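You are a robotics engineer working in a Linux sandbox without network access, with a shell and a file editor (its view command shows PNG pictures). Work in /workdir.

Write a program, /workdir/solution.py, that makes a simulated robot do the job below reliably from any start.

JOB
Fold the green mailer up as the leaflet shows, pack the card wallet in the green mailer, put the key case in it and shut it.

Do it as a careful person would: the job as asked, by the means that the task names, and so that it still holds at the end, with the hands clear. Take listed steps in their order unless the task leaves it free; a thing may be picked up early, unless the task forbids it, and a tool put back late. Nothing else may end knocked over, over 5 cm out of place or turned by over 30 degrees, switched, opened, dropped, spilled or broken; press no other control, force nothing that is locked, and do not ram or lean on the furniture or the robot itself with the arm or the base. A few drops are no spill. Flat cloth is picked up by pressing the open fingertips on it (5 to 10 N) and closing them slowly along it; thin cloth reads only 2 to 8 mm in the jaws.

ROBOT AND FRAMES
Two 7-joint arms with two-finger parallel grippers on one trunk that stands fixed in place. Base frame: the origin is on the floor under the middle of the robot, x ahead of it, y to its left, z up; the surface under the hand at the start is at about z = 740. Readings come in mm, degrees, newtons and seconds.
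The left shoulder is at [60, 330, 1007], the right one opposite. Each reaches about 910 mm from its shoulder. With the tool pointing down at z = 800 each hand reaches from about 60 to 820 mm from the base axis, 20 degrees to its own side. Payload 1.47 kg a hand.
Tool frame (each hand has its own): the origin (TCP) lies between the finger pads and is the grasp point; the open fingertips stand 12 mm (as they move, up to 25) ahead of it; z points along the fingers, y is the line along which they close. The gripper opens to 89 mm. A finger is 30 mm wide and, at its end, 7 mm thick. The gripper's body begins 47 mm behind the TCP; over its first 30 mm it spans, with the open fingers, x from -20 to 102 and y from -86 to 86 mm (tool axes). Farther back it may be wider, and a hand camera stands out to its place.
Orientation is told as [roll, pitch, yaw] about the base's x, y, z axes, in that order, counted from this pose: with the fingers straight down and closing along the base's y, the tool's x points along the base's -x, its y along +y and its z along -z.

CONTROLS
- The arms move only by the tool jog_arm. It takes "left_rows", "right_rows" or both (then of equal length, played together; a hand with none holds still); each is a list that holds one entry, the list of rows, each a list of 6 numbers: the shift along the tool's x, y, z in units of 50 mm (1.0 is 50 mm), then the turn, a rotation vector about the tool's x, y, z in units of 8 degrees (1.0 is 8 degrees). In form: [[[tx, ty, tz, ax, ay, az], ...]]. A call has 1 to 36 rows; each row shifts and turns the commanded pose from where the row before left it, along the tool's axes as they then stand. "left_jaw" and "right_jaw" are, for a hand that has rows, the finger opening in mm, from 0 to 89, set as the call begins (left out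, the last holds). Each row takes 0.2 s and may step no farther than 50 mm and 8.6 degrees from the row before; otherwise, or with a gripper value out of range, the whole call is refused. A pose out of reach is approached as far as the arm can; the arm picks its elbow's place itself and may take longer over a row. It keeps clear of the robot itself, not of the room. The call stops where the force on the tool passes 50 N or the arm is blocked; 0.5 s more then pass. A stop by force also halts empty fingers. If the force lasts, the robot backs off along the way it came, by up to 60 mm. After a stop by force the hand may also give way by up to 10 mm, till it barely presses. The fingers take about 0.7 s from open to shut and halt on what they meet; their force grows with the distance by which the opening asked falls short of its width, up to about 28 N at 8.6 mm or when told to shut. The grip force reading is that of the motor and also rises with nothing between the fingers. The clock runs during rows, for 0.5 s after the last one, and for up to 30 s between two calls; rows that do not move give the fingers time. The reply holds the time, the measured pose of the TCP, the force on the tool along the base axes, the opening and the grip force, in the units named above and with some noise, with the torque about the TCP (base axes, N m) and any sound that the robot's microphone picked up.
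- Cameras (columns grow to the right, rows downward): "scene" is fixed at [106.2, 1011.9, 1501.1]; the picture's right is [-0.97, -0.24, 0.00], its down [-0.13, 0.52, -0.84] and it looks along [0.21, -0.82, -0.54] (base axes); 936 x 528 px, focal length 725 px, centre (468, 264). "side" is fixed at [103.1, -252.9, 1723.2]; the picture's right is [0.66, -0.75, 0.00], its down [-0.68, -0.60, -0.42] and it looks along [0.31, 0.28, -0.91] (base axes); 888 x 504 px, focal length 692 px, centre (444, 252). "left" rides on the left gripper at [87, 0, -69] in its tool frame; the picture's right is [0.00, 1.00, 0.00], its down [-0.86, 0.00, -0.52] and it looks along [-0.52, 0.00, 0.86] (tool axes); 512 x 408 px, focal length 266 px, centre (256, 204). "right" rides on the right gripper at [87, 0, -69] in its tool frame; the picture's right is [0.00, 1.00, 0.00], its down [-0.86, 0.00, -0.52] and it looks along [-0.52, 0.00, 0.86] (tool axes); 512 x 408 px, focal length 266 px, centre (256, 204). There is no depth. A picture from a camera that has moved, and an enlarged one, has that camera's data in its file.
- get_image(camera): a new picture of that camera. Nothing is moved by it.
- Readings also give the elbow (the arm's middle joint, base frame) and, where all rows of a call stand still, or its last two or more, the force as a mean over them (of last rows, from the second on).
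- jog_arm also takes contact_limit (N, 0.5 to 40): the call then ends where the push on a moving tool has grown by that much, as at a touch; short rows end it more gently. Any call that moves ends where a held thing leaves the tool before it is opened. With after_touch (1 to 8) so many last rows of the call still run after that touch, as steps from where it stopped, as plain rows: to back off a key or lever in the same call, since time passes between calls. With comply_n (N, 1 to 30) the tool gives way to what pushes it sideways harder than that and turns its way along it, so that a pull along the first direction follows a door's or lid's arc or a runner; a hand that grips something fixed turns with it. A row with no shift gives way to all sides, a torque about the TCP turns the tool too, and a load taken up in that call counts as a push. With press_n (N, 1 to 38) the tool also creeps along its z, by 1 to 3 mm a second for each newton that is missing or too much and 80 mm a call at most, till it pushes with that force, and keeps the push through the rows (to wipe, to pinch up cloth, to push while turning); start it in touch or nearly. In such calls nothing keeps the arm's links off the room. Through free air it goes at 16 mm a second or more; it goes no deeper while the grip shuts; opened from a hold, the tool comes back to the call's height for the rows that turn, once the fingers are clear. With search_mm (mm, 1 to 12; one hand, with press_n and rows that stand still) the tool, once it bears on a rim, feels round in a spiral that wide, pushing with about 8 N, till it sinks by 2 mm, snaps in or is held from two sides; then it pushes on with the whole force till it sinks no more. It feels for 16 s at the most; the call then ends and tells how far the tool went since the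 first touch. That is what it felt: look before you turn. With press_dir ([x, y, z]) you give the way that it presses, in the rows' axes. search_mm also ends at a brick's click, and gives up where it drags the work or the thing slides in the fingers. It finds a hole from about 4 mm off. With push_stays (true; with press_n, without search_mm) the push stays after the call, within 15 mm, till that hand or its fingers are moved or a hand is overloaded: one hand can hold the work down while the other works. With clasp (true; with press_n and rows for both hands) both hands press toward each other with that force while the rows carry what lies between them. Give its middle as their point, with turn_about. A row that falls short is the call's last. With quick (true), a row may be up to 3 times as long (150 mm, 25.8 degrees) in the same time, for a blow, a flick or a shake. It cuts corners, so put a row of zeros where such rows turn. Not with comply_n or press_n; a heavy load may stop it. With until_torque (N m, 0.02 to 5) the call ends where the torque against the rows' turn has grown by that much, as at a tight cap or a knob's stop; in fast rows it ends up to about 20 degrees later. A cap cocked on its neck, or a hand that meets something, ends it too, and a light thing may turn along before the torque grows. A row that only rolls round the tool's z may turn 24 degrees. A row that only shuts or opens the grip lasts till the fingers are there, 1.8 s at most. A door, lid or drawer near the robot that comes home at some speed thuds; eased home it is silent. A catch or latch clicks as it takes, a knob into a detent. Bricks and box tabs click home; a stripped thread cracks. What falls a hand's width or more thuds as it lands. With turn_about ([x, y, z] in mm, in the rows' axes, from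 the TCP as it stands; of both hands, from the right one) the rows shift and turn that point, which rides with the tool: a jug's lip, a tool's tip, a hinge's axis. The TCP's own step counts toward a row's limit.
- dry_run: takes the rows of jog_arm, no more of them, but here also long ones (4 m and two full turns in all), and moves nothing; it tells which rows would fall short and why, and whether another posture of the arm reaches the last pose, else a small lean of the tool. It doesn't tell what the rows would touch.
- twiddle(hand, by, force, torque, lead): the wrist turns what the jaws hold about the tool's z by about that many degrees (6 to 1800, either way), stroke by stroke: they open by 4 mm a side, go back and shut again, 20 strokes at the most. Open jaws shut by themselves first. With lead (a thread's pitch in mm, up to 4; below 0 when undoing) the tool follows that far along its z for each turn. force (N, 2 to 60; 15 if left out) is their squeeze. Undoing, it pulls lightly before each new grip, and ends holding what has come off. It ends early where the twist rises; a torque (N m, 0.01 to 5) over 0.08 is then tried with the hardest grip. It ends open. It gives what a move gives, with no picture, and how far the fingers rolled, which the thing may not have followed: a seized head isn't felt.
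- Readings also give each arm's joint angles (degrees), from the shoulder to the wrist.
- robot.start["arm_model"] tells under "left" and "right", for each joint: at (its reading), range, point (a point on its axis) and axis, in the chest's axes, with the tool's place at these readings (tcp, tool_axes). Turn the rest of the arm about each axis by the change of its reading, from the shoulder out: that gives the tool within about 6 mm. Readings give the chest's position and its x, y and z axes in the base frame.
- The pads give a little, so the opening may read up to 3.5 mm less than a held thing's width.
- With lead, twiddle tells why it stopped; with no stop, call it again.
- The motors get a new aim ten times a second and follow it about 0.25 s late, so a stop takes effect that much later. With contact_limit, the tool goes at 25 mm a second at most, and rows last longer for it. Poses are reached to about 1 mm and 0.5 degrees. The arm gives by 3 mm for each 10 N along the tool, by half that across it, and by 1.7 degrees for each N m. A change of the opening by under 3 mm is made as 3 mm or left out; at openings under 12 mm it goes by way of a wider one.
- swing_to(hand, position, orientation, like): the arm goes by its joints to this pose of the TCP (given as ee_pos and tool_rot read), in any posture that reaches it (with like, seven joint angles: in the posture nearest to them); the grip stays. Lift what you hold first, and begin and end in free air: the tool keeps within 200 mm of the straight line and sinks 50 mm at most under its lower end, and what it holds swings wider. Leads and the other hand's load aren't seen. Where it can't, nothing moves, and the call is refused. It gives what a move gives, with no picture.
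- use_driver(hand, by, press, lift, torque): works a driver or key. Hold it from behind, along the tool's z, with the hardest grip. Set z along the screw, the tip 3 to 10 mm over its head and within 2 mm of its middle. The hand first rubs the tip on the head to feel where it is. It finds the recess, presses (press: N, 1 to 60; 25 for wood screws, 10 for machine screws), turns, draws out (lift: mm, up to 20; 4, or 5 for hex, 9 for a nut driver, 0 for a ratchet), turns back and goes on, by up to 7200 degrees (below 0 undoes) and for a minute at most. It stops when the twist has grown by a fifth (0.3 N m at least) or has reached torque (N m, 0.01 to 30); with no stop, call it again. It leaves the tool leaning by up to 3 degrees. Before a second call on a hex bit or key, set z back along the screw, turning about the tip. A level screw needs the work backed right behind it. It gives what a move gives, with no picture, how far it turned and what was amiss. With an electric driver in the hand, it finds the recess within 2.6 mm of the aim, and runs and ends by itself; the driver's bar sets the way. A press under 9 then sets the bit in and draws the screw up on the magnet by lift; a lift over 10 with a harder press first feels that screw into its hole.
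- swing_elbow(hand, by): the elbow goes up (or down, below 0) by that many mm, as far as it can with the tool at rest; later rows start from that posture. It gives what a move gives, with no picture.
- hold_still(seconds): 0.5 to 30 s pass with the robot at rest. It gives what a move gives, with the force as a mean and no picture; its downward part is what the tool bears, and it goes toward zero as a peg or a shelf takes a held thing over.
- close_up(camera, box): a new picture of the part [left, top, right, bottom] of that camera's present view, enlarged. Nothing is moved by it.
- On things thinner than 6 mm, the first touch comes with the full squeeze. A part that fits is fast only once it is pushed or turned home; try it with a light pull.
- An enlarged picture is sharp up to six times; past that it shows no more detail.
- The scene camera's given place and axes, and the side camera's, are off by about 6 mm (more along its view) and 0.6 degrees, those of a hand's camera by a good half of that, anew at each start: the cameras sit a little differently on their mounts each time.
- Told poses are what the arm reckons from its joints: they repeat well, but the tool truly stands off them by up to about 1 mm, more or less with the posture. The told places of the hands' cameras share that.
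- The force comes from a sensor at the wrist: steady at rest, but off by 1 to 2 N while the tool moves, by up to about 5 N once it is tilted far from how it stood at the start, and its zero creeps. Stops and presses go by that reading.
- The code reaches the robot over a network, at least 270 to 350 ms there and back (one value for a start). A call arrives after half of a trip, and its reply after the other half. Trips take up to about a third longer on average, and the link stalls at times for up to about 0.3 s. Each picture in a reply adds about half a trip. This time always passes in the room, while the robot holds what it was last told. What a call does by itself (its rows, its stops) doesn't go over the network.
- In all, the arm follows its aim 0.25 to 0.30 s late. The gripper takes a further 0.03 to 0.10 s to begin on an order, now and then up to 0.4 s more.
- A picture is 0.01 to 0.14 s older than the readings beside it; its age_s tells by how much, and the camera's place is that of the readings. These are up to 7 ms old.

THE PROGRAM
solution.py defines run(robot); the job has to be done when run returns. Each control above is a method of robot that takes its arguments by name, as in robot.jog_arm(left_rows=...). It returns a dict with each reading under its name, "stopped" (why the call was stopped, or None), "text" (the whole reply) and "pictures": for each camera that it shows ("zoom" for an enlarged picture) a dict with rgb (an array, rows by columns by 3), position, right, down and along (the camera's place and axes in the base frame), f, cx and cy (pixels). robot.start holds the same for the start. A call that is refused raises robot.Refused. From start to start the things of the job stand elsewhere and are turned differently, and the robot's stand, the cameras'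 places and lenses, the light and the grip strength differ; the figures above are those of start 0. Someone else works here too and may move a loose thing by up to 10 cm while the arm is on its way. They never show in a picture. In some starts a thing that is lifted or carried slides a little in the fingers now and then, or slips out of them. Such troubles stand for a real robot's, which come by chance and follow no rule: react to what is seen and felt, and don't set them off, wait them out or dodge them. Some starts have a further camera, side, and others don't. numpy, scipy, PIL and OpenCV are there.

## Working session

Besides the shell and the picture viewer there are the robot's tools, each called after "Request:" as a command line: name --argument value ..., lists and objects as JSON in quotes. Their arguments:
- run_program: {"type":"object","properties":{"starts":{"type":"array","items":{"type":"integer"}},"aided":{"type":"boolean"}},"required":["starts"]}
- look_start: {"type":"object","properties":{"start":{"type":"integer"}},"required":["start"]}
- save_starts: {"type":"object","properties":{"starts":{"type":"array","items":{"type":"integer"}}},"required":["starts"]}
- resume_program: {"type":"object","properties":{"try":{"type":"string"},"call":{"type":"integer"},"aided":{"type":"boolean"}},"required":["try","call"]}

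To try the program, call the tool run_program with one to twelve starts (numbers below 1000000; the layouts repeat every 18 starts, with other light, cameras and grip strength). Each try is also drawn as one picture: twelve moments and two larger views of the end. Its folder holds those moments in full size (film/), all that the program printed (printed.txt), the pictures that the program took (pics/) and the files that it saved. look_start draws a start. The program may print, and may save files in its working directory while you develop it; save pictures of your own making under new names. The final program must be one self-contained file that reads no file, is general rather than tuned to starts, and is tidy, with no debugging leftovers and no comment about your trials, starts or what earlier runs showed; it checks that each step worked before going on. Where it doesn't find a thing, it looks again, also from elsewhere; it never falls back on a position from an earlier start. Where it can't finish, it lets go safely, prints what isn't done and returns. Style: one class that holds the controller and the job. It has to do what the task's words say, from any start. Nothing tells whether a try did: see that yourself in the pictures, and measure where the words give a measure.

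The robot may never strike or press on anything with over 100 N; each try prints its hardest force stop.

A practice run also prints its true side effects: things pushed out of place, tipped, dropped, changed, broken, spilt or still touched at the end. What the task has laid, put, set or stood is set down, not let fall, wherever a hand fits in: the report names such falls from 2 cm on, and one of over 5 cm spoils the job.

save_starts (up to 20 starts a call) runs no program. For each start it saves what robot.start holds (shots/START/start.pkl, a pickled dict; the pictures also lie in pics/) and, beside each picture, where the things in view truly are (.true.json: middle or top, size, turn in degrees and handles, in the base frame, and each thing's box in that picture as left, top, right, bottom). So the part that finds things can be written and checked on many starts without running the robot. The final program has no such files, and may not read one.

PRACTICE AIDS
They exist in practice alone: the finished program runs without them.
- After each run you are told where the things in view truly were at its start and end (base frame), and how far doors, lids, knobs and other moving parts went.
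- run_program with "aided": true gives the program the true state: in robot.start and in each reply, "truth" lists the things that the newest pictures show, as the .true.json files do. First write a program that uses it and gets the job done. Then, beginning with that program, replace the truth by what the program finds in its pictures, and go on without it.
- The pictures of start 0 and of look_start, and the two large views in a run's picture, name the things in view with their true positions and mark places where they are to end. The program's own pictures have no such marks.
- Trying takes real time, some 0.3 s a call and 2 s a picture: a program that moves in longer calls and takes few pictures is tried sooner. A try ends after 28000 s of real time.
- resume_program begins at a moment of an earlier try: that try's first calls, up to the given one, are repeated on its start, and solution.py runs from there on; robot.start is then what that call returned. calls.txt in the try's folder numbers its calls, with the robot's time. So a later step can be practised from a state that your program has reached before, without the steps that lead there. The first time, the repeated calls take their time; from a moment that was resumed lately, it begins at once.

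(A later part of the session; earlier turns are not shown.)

```bash
cd /workdir && wc -l job.py && sed -n 1,420p job.py
```

```text
1169 job.py
"""Folds the green mailer, packs the card wallet and the key case in it and shuts it.

Creased card springs back, so every panel is bent well past its place and held there while the
other hand holds the mailer.  After each stroke both hand cameras look, and a hinged model of the
mailer is fitted to the pictures: that tells where it lies and whether the stroke worked.

Mailer axes (mm): origin on the table under the middle of the base, u toward the lid, v to the
left, z up.  Strokes are written for the left side and mirrored for the right one.
"""
import itertools
import re

import cv2
import numpy as np
from scipy.spatial.transform import Rotation

TABLE = 740.0
HIGH = 300.0                        # height over the table at which the hands swing
SKIN = 1.5                          # half the thickness of the card
HANDS = {1: "left", -1: "right"}
DOWN = np.diag([-1.0, 1.0, -1.0])   # the tool's axes at zero roll, pitch and yaw
UP = np.array([0.0, 0.0, 1.0])
# width, length and thickness; hue and its spread
ITEMS = {"card wallet": ((58, 96, 16), (23, 10)), "key case": ((42, 88, 16), (0, 13))}


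def vec(*parts):
    return np.array(parts, float)


def unit(a):
    return a / np.linalg.norm(a)


def cos(degrees):
    return np.cos(np.radians(degrees))


def sin(degrees):
    return np.sin(np.radians(degrees))


def turn(axis, degrees):
    return Rotation.from_euler(axis, degrees, degrees=True).as_matrix()


def spin(vector):
    return Rotation.from_rotvec(vector).as_matrix()


def arc(a, b):
    """Rotation vector of the shortest turn from direction a to direction b."""
    axis = np.cross(a, b)
    size = np.linalg.norm(axis)
    return axis / max(size, 1e-9) * np.arctan2(size, a @ b)


def tool(lean_u=0, lean_v=0, heading=180):
    """Axes of a tool that points down, its top leaning toward u and v, its camera toward heading."""
    along = -vec(np.tan(np.radians(lean_u)), np.tan(np.radians(lean_v)), 1)
    return spin(arc(-UP, along)) @ turn("z", heading - 180) @ DOWN


def ahead(jaw):
    """How far the fingertips stand ahead of the TCP at this opening."""
    return np.interp(jaw, [0, 20, 40, 60, 75, 89], [24.3, 24.9, 24.1, 21.0, 16.9, 12.0])


def droop(axes, jaw=0):
    """How far the lowest corner of the fingertips lies under their middle."""
    return 15 * abs(axes[2, 0]) + (jaw / 2 + 5.3) * abs(axes[2, 1])


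def corner(axes, normal):
    """Where the shut fingertips first meet a face with this normal, from their middle."""
    return -axes[:, :2] @ (vec(15, 5.3) * np.tanh(normal @ axes[:, :2] / 0.15))


def above(pose, height):
    return pose[0] + height * UP, pose[1]


def blank():
    """The panels: parent, a point of the crease, its direction, and the outline on the flat blank."""
    def whole(half):
        return half + [(u, -v) for u, v in half[::-1]]

    panels = {
        "base": (None, None, None, whole([(54, 90.7), (-54, 90.7)])),
        "front": ("base", (-54, 0), (0, 1), whole(
            [(-54, 87.2), (-111, 87.2), (-111, 11.5), (-106, 10.3), (-101.5, 6), (-100, 0.1)])),
        "back": ("base", (54, 0), (0, -1), whole([(112.1, 87.2), (54, 87.2)])),
        "lid": ("back", (112.1, 0), (0, -1), whole([(216.8, 79.2), (112.1, 79.2)])),
        "tuck": ("lid", (216.8, 0), (0, -1), whole(
            [(270, 55), (268.5, 63), (264, 70), (257, 74.5), (249, 76), (216.8, 76)])),
    }
    ear = [(57, 87.2), (57, 135), (60, 139), (94, 139), (108, 113), (109.5, 87.2)]
    wing = [(115, 79.2), (116.5, 88), (122, 99), (131, 109), (145, 120), (163, 130), (194, 129.5), (211, 79.2)]
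    for side in HANDS:
        for name, parent, outline in (
                ("front ear", "front", [(-u, v) for u, v in ear]),
                ("back ear", "back", ear),
                ("wing", "lid", wing),
                ("outer", "base", [(-55.5, 90.7), (-55.5, 148.8), (55.5, 148.8), (55.5, 90.7)]),
                ("top", ("outer", side), [(-50.5, 148.8), (-50.5, 155.5), (50.5, 155.5), (50.5, 148.8)]),
                ("inner", ("top", side), [(-50.5, 155.5), (-47.5, 213), (47.5, 213), (50.5, 155.5)])):
            panels[name, side] = (parent, (0, side * outline[0][1]), (side, 0), [(u, side * v) for u, v in outline])
    return panels


PANELS = blank()
# what the pictures are asked: where the mailer lies, its creases' angles, the hand cameras' errors
PLACE = ["x", "y", "heading"]
CREASES = list(PANELS)[1:]
MOUNTS = list(itertools.product(HANDS.values(), range(6)))


class MailerJob:
    """The controller and the job.  A stroke that goes wrong raises RuntimeError."""

    def __init__(self, robot):
        self.robot = robot
        self.now = robot.start
        self.aim = {hand: self.pose(hand) for hand in HANDS.values()}
        self.side = 1
        self.state = dict.fromkeys([*PLACE, *CREASES, *MOUNTS], 0.0)
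        self.script = None          # while a stroke is rehearsed: each hand's poses
        self.carrying = False
        self.looking = False
        self.clicks = 0
        self.tries = 0              # how often the present stroke has been tried before
        self.expected = {}          # the angles at which it should leave the creases
        self.random = np.random.default_rng(0)
        self.chart, self.marks = self.draw_blank()

    # ------------------------------------------------------------------ frames

    @property
    def own(self):
        return HANDS[self.side]

    @property
    def other(self):
        return HANDS[-self.side]

    @property
    def axes(self):
        """The mailer's axes in the base frame, mirrored for work on the right side."""
        return turn("z", self.state["heading"]) * vec(1, self.side, 1)

    @property
    def origin(self):
        return vec(self.state["x"], self.state["y"], TABLE)

    @property
    def lid(self):
        """The lid's angle to the table: 90 upright, 180 shut."""
        return self.state["back"] + self.state["lid"]

    def at(self, point, axes, jaw=0, part=(0, 0)):
        """The TCP pose that puts the fingertips (or a part of them, in tool x and y) on a mailer point."""
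        tcp = vec(*point) - axes @ vec(*part, ahead(jaw))
        return self.origin + self.axes @ tcp, self.axes @ axes * vec(1, self.side, 1)

    def pose(self, hand):
        return vec(*self.now[hand + "_ee_pos"]), turn("xyz", self.now[hand + "_tool_rot"]) @ DOWN

    def tip(self, hand):
        """Where the fingertips are, in mailer axes."""
        point, axes = self.pose(hand)
        return (point + axes[:, 2] * ahead(self.now[hand + "_width"]) - self.origin) @ self.axes

    # ------------------------------------------------------------------ arm model

    def chain(self, hand, joints):
        """For rows of joint angles: the TCPs, the tools' axes, and the joints' points and axes."""
        model, chest = self.robot.start["arm_model"][hand], self.robot.start
        frame = np.tile(np.transpose(chest["chest axes"]), (len(joints), 1, 1))
        shift = np.tile(chest["chest position"], (len(joints), 1))
        points, axes = [], []
        for angle, point, axis in zip((joints - model["at"]).T, model["point"], model["axis"]):
            points.append(frame @ point + shift)
            axes.append(frame @ unit(vec(*axis)))
            frame = frame @ spin(np.outer(np.radians(angle), unit(vec(*axis))))
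            shift = points[-1] - frame @ point
        return (frame @ model["tcp"] + shift, frame @ np.transpose(model["tool_axes"]),
                np.stack(points, 1), np.stack(axes, 1))

    def follow(self, hand, joints, pose, rounds, wrap=False):
        """Moves rows of joint angles toward a pose as the arm does: by the least change within their range."""
        low, high = np.transpose(self.robot.start["arm_model"][hand]["range"] + vec(3, -3))
        for _ in range(rounds):
            tcp, frame, points, axes = self.chain(hand, joints)
            twist = Rotation.from_matrix(pose[1] @ frame.transpose(0, 2, 1)).as_rotvec()
            miss = np.c_[(pose[0] - tcp) / 200, twist]
            lever = np.concatenate([np.cross(axes, tcp[:, None] - points) / 200, axes], 2)
            for _ in range(1 if wrap else 2):
                square = lever.transpose(0, 2, 1) @ lever + 1e-3 * np.eye(6)
                step = np.degrees(lever @ np.linalg.solve(square, miss[..., None]))[..., 0]
                lever[((joints >= high) & (step > 0)) | ((joints <= low) & (step < 0))] = 0
            joints = joints + step * 25 / np.abs(step).max(1, keepdims=True).clip(25)
            if wrap:
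                joints[:, ::2] = (joints[:, ::2] + 180) % 360 - 180
            joints = joints.clip(low, high)
        return joints, np.abs(miss).max(1), points[:, 3]

    def posture(self, hand, poses):
        """The cost and the joint angles of the best posture in which to begin a run of poses."""
        low, high = np.transpose(self.robot.start["arm_model"][hand]["range"])
        seeds = self.random.uniform(
            [-90, -60, -90, 60, -170, -60, -170], [90, 90, 90, 160, 170, 120, 170], (240, 7))
        joints, miss, _ = self.follow(hand, seeds, poses[0], 22, True)
        first = joints = joints[miss < 0.004]
        if not len(first):
            return np.inf, self.now[hand + "_joint angles"]
        outward = 1 if hand == "left" else -1
        worst = np.zeros((4, len(first)))
        last = None
        for pose in poses:
            if last and np.linalg.norm(pose[0] - last[0]) / 25 + np.linalg.norm(pose[1] - last[1]) / 0.2 < 1:
                continue
            before, last = joints, pose
            joints, miss, elbow = self.follow(hand, joints, pose, 5)
            worst = np.maximum(worst, [16 - np.minimum(joints - low, high - joints).min(1),
                                       (miss - 0.006) * 1000,
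                                       np.maximum(1050 - elbow[:, 2], 260 - outward * elbow[:, 1]) / 8,
                                       (np.abs(joints - before).max(1) - 40) * 0.3])
        cost = worst.sum(0) + 6 * (first[:, 5] < 0)
        contortion = np.abs(first[:, [2, 4]]).sum(1) + 4 * (-30 - first[:, 1]).clip(0)
        best = np.argmin(cost + 0.015 * contortion)
        return cost[best], first[best]

    def give(self, hand, force):
        """How far the arm's springs let the fingertips give to a force."""
        tcp, frame, points, axes = (a[0] for a in self.chain(hand, np.array([self.now[hand + "_joint angles"]])))
        lever = np.cross(axes, tcp + frame[:, 2] * ahead(0) - points)
        return (lever @ force / vec(115, 115, 77, 77, 77, 62, 62) / 1e4) @ lever + 0.12 * UP * force

    # ------------------------------------------------------------------ motion

    def line(self, hand, a, b, step, twist):
        """Poses from a to b.  A wide turn takes the way round that the wrist allows."""
        vector = Rotation.from_matrix(a[1].T @ b[1]).as_rotvec()
        length, angle = np.linalg.norm(b[0] - a[0]), np.degrees(np.linalg.norm(vector))
        if angle <= 30:
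            count = int(max(length / step, angle / twist) + 0.999) or 1
            return [(a[0] + (b[0] - a[0]) * k / count, a[1] @ spin(vector * k / count)) for k in range(1, count + 1)]
        outward = 1 if hand == "left" else -1
        ends = []
        for point, axes in a, b:
            tilt = arc(-UP, axes[:, 2])
            level = spin(-tilt) @ axes @ DOWN
            wrist = point - 170 * axes[:, 2] - vec(60, 330 * outward, 0)
            least = outward * np.degrees(np.arctan2(wrist[1], wrist[0])) - 35
            yaw = outward * np.degrees(np.arctan2(level[1, 0], level[0, 0]))
            ends.append(np.r_[point, np.degrees(tilt), outward * ((yaw - least) % 360 + least)])
        count = int(max(length / step, 1.05 * np.linalg.norm((ends[1] - ends[0])[3:]) / twist)) + 1
        return [(x[:3], spin(np.radians(x[3:6])) @ turn("z", x[6]) @ DOWN) for x in np.linspace(*ends, count + 1)[1:]]

    def path(self, hand, poses, step=30, twist=7.5):
        if self.script is not None and hand not in self.script:
            self.aim[hand] = self.hover(hand, poses[0])
            self.script[hand] = [self.aim[hand]]
        stops = [self.aim[hand], *poses]
        return [pose for a, b in zip(stops, poses) for pose in self.line(hand, a, b, step, twist)]

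    def settle(self, *hands):
        for hand in hands or HANDS.values():
            self.aim[hand] = self.pose(hand)

    def play(self, paths, jaw=None, still=0, **options):
        """Runs the hands through their poses, one a row, and then lets them stand for some rows."""
        if self.script is not None:
            for hand, poses in paths.items():
                self.script[hand] += poses
                self.aim[hand] = self.script[hand][-1]
            return
        while still or any(paths.values()):
            count = max(map(len, paths.values())) + still
            paths = {hand: (poses + ([self.aim[hand]] + poses)[-1:] * count)[:count] for hand, poses in paths.items()}
            orders, done, still = {}, min(count, 36), 0
            for hand, poses in paths.items():
                orders[hand + "_rows"] = [[
                    [*map(float, (b[0] - a[0]) @ a[1] / 50),
                     *map(float, Rotation.from_matrix(a[1].T @ b[1]).as_rotvec(degrees=True) / 8)]
                    for a, b in zip([self.aim[hand]] + poses, poses[:done])]]
                if jaw is not None:
                    orders[hand + "_jaw"] = float(jaw)
            self.now = self.robot.jog_arm(**orders, **options)
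            self.clicks += "".join(re.findall("heard:.*", self.now["text"])).count("click")
            self.aim.update({hand: poses[done - 1] for hand, poses in paths.items()})
            why = self.now["stopped"] or ("out of reach" if "out of reach" in self.now["text"] else "")
            if why or options:
                self.settle(*paths)
            if "left the tool" in why and not self.carrying:      # card that only brushed the fingers
                row = int((re.findall(r"row (\d+)", why) or [1])[0]) - 1
                paths = {hand: self.path(hand, poses[row:], 50, 8.5) for hand, poses in paths.items()}
            elif why and "contact_limit" in options and "left the tool" not in why:
                return
            elif why:
                raise RuntimeError(why)
            else:
                paths = {hand: poses[done:] for hand, poses in paths.items()}

    def move(self, hand, *poses, step=30, **options):
        self.play({hand: self.path(hand, poses, step)}, **options)

    def grip(self, hand, jaw, still=4):
        self.play({hand: []}, jaw, still)

    def pinch(self, hand, what, least, most, jaw=0):
        self.grip(hand, jaw, 5)
        if self.script is None and not least < self.now[hand + "_width"] < most:
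            raise RuntimeError(f"{what} is not between the fingers")

    def wait(self, seconds):
        if self.script is None:
            self.now = self.robot.hold_still(seconds=seconds)

    def over(self, hand, pose, height=200, jaw=0):
        self.move(hand, above(pose, TABLE + height - pose[0][2]), step=40, jaw=jaw)

    def press(self, hand, poses, force, direction, still=0):
        """Runs through poses while pushing, and keeps the push."""
        way = [*map(float, direction @ self.aim[hand][1])]
        self.play({hand: poses}, still=still, press_n=float(force), press_dir=way, push_stays=True)

    def load(self, hand, force, slack):
        """Shifts the aim till the fingertips push with about this force (mailer axes)."""
        for attempt in range(2):
            missing = self.axes @ force + self.now.get(hand + "_mean force", self.now[hand + "_wrist_force"])
            if attempt and np.linalg.norm(missing) < slack:
                return
            shift = self.give(hand, missing)
            point, axes = self.aim[hand]
            self.move(hand, (point + shift * min(1, 16 / np.linalg.norm(shift)), axes), step=8, still=3)

    def pin(self, hand, pose, force=30, brace=(0, 0)):
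        """Presses the mailer down with fingertips that just reach it at this pose."""
        self.move(hand, above(pose, 8))
        self.move(hand, above(pose, -1), step=4)
        sag = self.give(hand, -UP)
        way = unit(sag / -sag[2] * vec(0.5, 0.5, 1) + 0.2 * self.axes @ vec(*brace, 0))
        point, axes = self.aim[hand]
        self.press(hand, [(point + way * force * 0.35 * k / 3, axes) for k in (1, 2, 3)], -force * way[2], way, 6)

    def hold(self, hand, pose, force=30, brace=(0, 0), jaw=0):
        self.over(hand, pose, jaw=jaw)
        self.pin(hand, pose, force, brace)

    def on_card(self, u, v, axes, jaw=0):
        return self.at((u, v, 2 * SKIN + droop(axes, jaw)), axes, jaw)

    def hover(self, hand, pose):
        """A pose high over this one, on the hand's own side of the mailer and within easy reach."""
        outward = 1 if hand == "left" else -1
        y = self.state["y"] + outward * max(outward * (pose[0][1] - self.state["y"]), 160)
        point = vec(pose[0][0], y, TABLE + HIGH)
        reach = (point - 200 * pose[1][:, 2] - vec(60, 330 * outward, 0)) * vec(1, 1, 0)
        return point - unit(reach) * max(0, np.linalg.norm(reach) - 580), pose[1]

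    def swing(self, hand, pose, joints=None):
        """Goes by the joints to a pose in free air; if there is no direct way, by the starting posture."""
        def go(point, axes, like):
            angles = Rotation.from_matrix(axes @ DOWN).as_euler("xyz", degrees=True)
            self.now = self.robot.swing_to(hand=hand, position=[*map(float, point)],
                                           orientation=[*map(float, angles)], like=[*map(float, like)])
            self.settle(hand)

        if joints is None:
            joints = self.posture(hand, [pose])[1]
        try:
            go(*pose, joints)
        except self.robot.Refused:
            aside = vec(400, 330 if hand == "left" else -330, TABLE + HIGH + 40), DOWN
            go(*aside, self.posture(hand, [aside])[1])
            go(*pose, joints)

    def perform(self, stroke, sides, *options):
        """Rehearses a stroke in its variants, swings the hands to the postures that suit the best one,
        and does it.  A stroke returns the angles at which it should leave the creases."""
        choices, state = [], dict(self.state)
        for variant in itertools.product(sides, *options):
            self.side, self.script = variant[0], {}
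            expected = stroke(*variant[1:]) or {}
            for hand in self.script:
                self.move(hand, self.lifted(self.aim[hand]))
            runs, self.script, self.state = self.script, None, dict(state)
            starts = [(hand, poses[0], *self.posture(hand, poses)) for hand, poses in runs.items()]
            choices.append((sum(start[2] for start in starts) + len(choices), variant, starts, expected))
            if min(choice[0] for choice in choices) < len(choices) + 2:
                break
        _, variant, starts, self.expected = min(choices, key=lambda choice: choice[0])
        self.side, self.looking = variant[0], False
        self.settle()
        for hand, pose, _, joints in starts:
            self.swing(hand, pose, joints)
        stroke(*variant[1:])

    @staticmethod
    def lifted(pose):
        return vec(*pose[0][:2], max(pose[0][2], TABLE + 220)), pose[1]

    def withdraw(self):
        """Lets go, and takes the hands up and apart."""
        self.carrying = False
        for hand in HANDS.values():
            self.settle(hand)
            if self.tip(hand)[2] < 220 and 1.5 < self.now[hand + "_width"] < 20:
                self.grip(hand, 26)
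        for _ in range(3):
            low = [hand for hand in HANDS.values() if self.aim[hand][0][2] < TABLE + HIGH - 25]
            paths = {}
            for hand in low:
                top = self.lifted(self.aim[hand])
                paths[hand] = self.path(hand, [top, self.hover(hand, top)], 40)
            try:
                self.play(paths)
            except RuntimeError as trouble:
                print("on the way up:", trouble)
```

```bash
cd /workdir; cat dev.py; cat lg.sh; cat ed.py; cat mk.py
```

```text
# ---------------------------------------------------------------- development wrapper (not part of the final program)
import json, time, traceback
np.set_printoptions(precision=1, suppress=True, linewidth=250)
SHORT = {'front wall': 'front', 'back wall': 'back', 'lid': 'lid', 'tuck flap': 'tuck'}
for _n, _s in (('left', 1), ('right', -1)):
    SHORT.update({f'{_n} front ear': ('front ear', _s), f'{_n} back ear': ('back ear', _s), f'{_n} lid wing': ('wing', _s),
                  f'{_n} outer wall': ('outer', _s), f'{_n} wall top': ('top', _s), f'{_n} inner wall': ('inner', _s)})
def nm(k): return {'front': 'F', 'back': 'B', 'lid': 'L', 'tuck': 'T'}[k] if isinstance(k, str) else 'lr'[k[1] < 0] + ''.join(w[0] for w in k[0].split())
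LOG = open('log.txt', 'w'); STATES = open('states.txt', 'w')
def log(*a): LOG.write(' '.join(map(str, a)) + '\n'); LOG.flush()
_print = print
def print(*a): _print(*a); log('PRINT', *a)

class Proxy:
    def __init__(s, r):
        s.r, s.start, s.Refused, s.n, s.tr, s.ang, s.job = r, dict(r.start), r.Refused, RESUME.get('call', 0), {}, {}, None
        s.truth(r.start)
    def truth(s, r):
        for t in r.get('truth') or []:
            s.tr[t['name']] = t
            if t['name'][13:] in SHORT: s.ang[SHORT[t['name'][13:]]] = t['now']
    def place(s):
        m = s.tr.get('green mailer'); return None if not m else vec(*m['centre'][:2], (m['yaw'] + 270) % 360 - 180)
    def __getattr__(s, name):
        def call(**k):
            s.n += 1
            try: r = getattr(s.r, name)(**k)
            except s.Refused as e:
                log(s.n, name, 'REFUSED', e, {a: b for a, b in k.items() if 'rows' not in a}); raise
            old = dict(s.ang); s.truth(r); j = s.job
            if 't' in r: j.now = r
            t = f"{s.n} {name[:5]} t{r.get('t', 0):.0f}"
            for h in HANDS.values():
                if h + '_rows' in k or k.get('hand') == h:
                    t += f" {h[0]}{j.tip(h)}F{np.round(vec(*r.get(h + '_mean force', r[h + '_wrist_force'])) @ j.axes)}w{r[h + '_width']:.0f}"
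            if r.get('stopped'): t += ' STOP ' + r['stopped'][:90]
            extra = [l for l in r['text'].split('\n') if not l.startswith(('t:', 'left_', 'right_', 'chest', 'left joints', 'right joints', 'stopped in', 'stops so far'))]
            if extra and name not in ('get_image', 'close_up'): t += ' TXT ' + ' '.join(extra)[:220]
            t += ' |' + ''.join(f' {nm(a)}{v:.0f}' for a, v in s.ang.items() if abs(v - old.get(a, 0)) > 1.5)
            if s.place() is not None:
                d = s.place() - vec(*[j.state[n] for n in PLACE])
                if np.abs(d).max() > 2.5: t += f' box{np.round(vec(*d[:2], 0) @ j.axes)[:2]}{d[2]:.0f}'
            log(t); return r
        return call

class Dev(MailerJob):
    def report(s, what):
        p = s.robot; t = f"== {what} @{p.n}: {vec(*[s.state[n] for n in PLACE])}"
        if p.place() is not None: t += f" err{vec(*[s.state[n] for n in PLACE]) - p.place()}"
        for k in CREASES:
            if abs(s.state[k]) > 2 or abs(p.ang.get(k, 0)) > 2:
                t += f" {nm(k)}{s.state[k]:.0f}" + (f"/{p.ang[k]:.0f}" if k in p.ang and abs(p.ang[k] - s.state[k]) > 1.5 else '')
        log(t, f'share{s.share:.2f}')
        STATES.write(repr(dict(call=p.n, what=what, state={k: round(float(v), 2) for k, v in s.state.items()}, truth=p.ang,
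                               place=None if p.place() is None else [*map(float, p.place())])) + '\n'); STATES.flush()
    share = 0
    def fit(s, *a): s.share = super().fit(*a); return s.share
    def survey(s):
        if RESUME:
            s.state.update(RESUME['state']); s.looking = RESUME.get('looking', True)
            s.robot.start['pictures'] = {h: s.robot.r.get_image(camera=h)['pictures'][h] for h in HANDS.values()}; s.robot.n += 2
            return
        super().survey(); s.report('survey'); log('   mounts', vec(*[s.state[k] for k in MOUNTS]))
    def look(s, e):
        try: super().look(e)
        finally: s.report('look')
    def glance(s, *a):
        try: super().glance(*a)
        finally:
            if s.script is None: s.report('glance')
    def spot(s, name, view, floor=0):
        f = super().spot(name, view, floor); T = s.robot.tr.get(name)
        log('   spot', name, view['camera'], f and f[0], f and T and (f[0] - T['centre'], round((f[1] - T['yaw'] + 90) % 180 - 90, 1))); return f
    def posture(s, h, p):
        c = super().posture(h, p)
        if c[0] > 5: log('   posture', h, round(c[0]), c[1])
        return c
    def perform(s, stroke, *a):
        log('## ', stroke.__name__, a)
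        if stroke.__name__ in STOP_AT: raise SystemExit
        super().perform(stroke, *a)

def run(robot):
    p = Proxy(robot); j = p.job = Dev(p); t = time.time()
    try: MAIN(j)
    except SystemExit: pass
    except Exception: log(traceback.format_exc())
    log('real', round(time.time() - t), 'from', time.strftime('%H:%M:%S', time.gmtime(t)))
#!/bin/bash
# lg.sh [run prefix] [grep pattern]
d=$(ls -d /workdir/runs/${1}* | tail -1)
grep -E "${2:-^==|^##|STOP|TXT|REFUSED|PRINT|Error|File|real|spot|posture|mounts}" $d/log.txt | sed -E 's/ +/ /g; s/\[ /[/g; s/\. / /g; s/\.\]/]/g' | cut -c1-${W:-210}
s=open('job.py').read()
def rep(a,b,n=1):
    global s
    assert s.count(a)>=1,a
    if n: assert s.count(a)==n,(s.count(a),a)
    s=s.replace(a,b)
def between(a,b,new):
    global s
    i=s.index(a); j=s.index(b,i); s=s[:i]+new+s[j:]
def save(): open('job.py','w').write(s)
"""mk.py [--resume RUN CALL] [--stop a,b] [--main code] | --final"""
import sys,glob
a=sys.argv[1:]; src=open('job.py').read()
if '--final' not in a:
    opt=lambda k,d=None,n=1:(a[a.index(k)+n] if k in a else d)
    res={}
    if '--resume' in a:
        call=int(opt('--resume',n=2)); st=[eval(l) for l in open(glob.glob(f"runs/{opt('--resume')}*")[0]+'/states.txt')]
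        res=dict([x for x in st if x['call']<=call][-1]); res['looking']=res['call']==call; res['call']=call
    src+=f"\nRESUME = {res!r}\nSTOP_AT = {opt('--stop','').split(',')!r}\ndef MAIN(j):\n    {opt('--main','j.work()')}\n"+open('dev.py').read()
compile(src,'s','exec'); open('solution.py','w').write(src)
```

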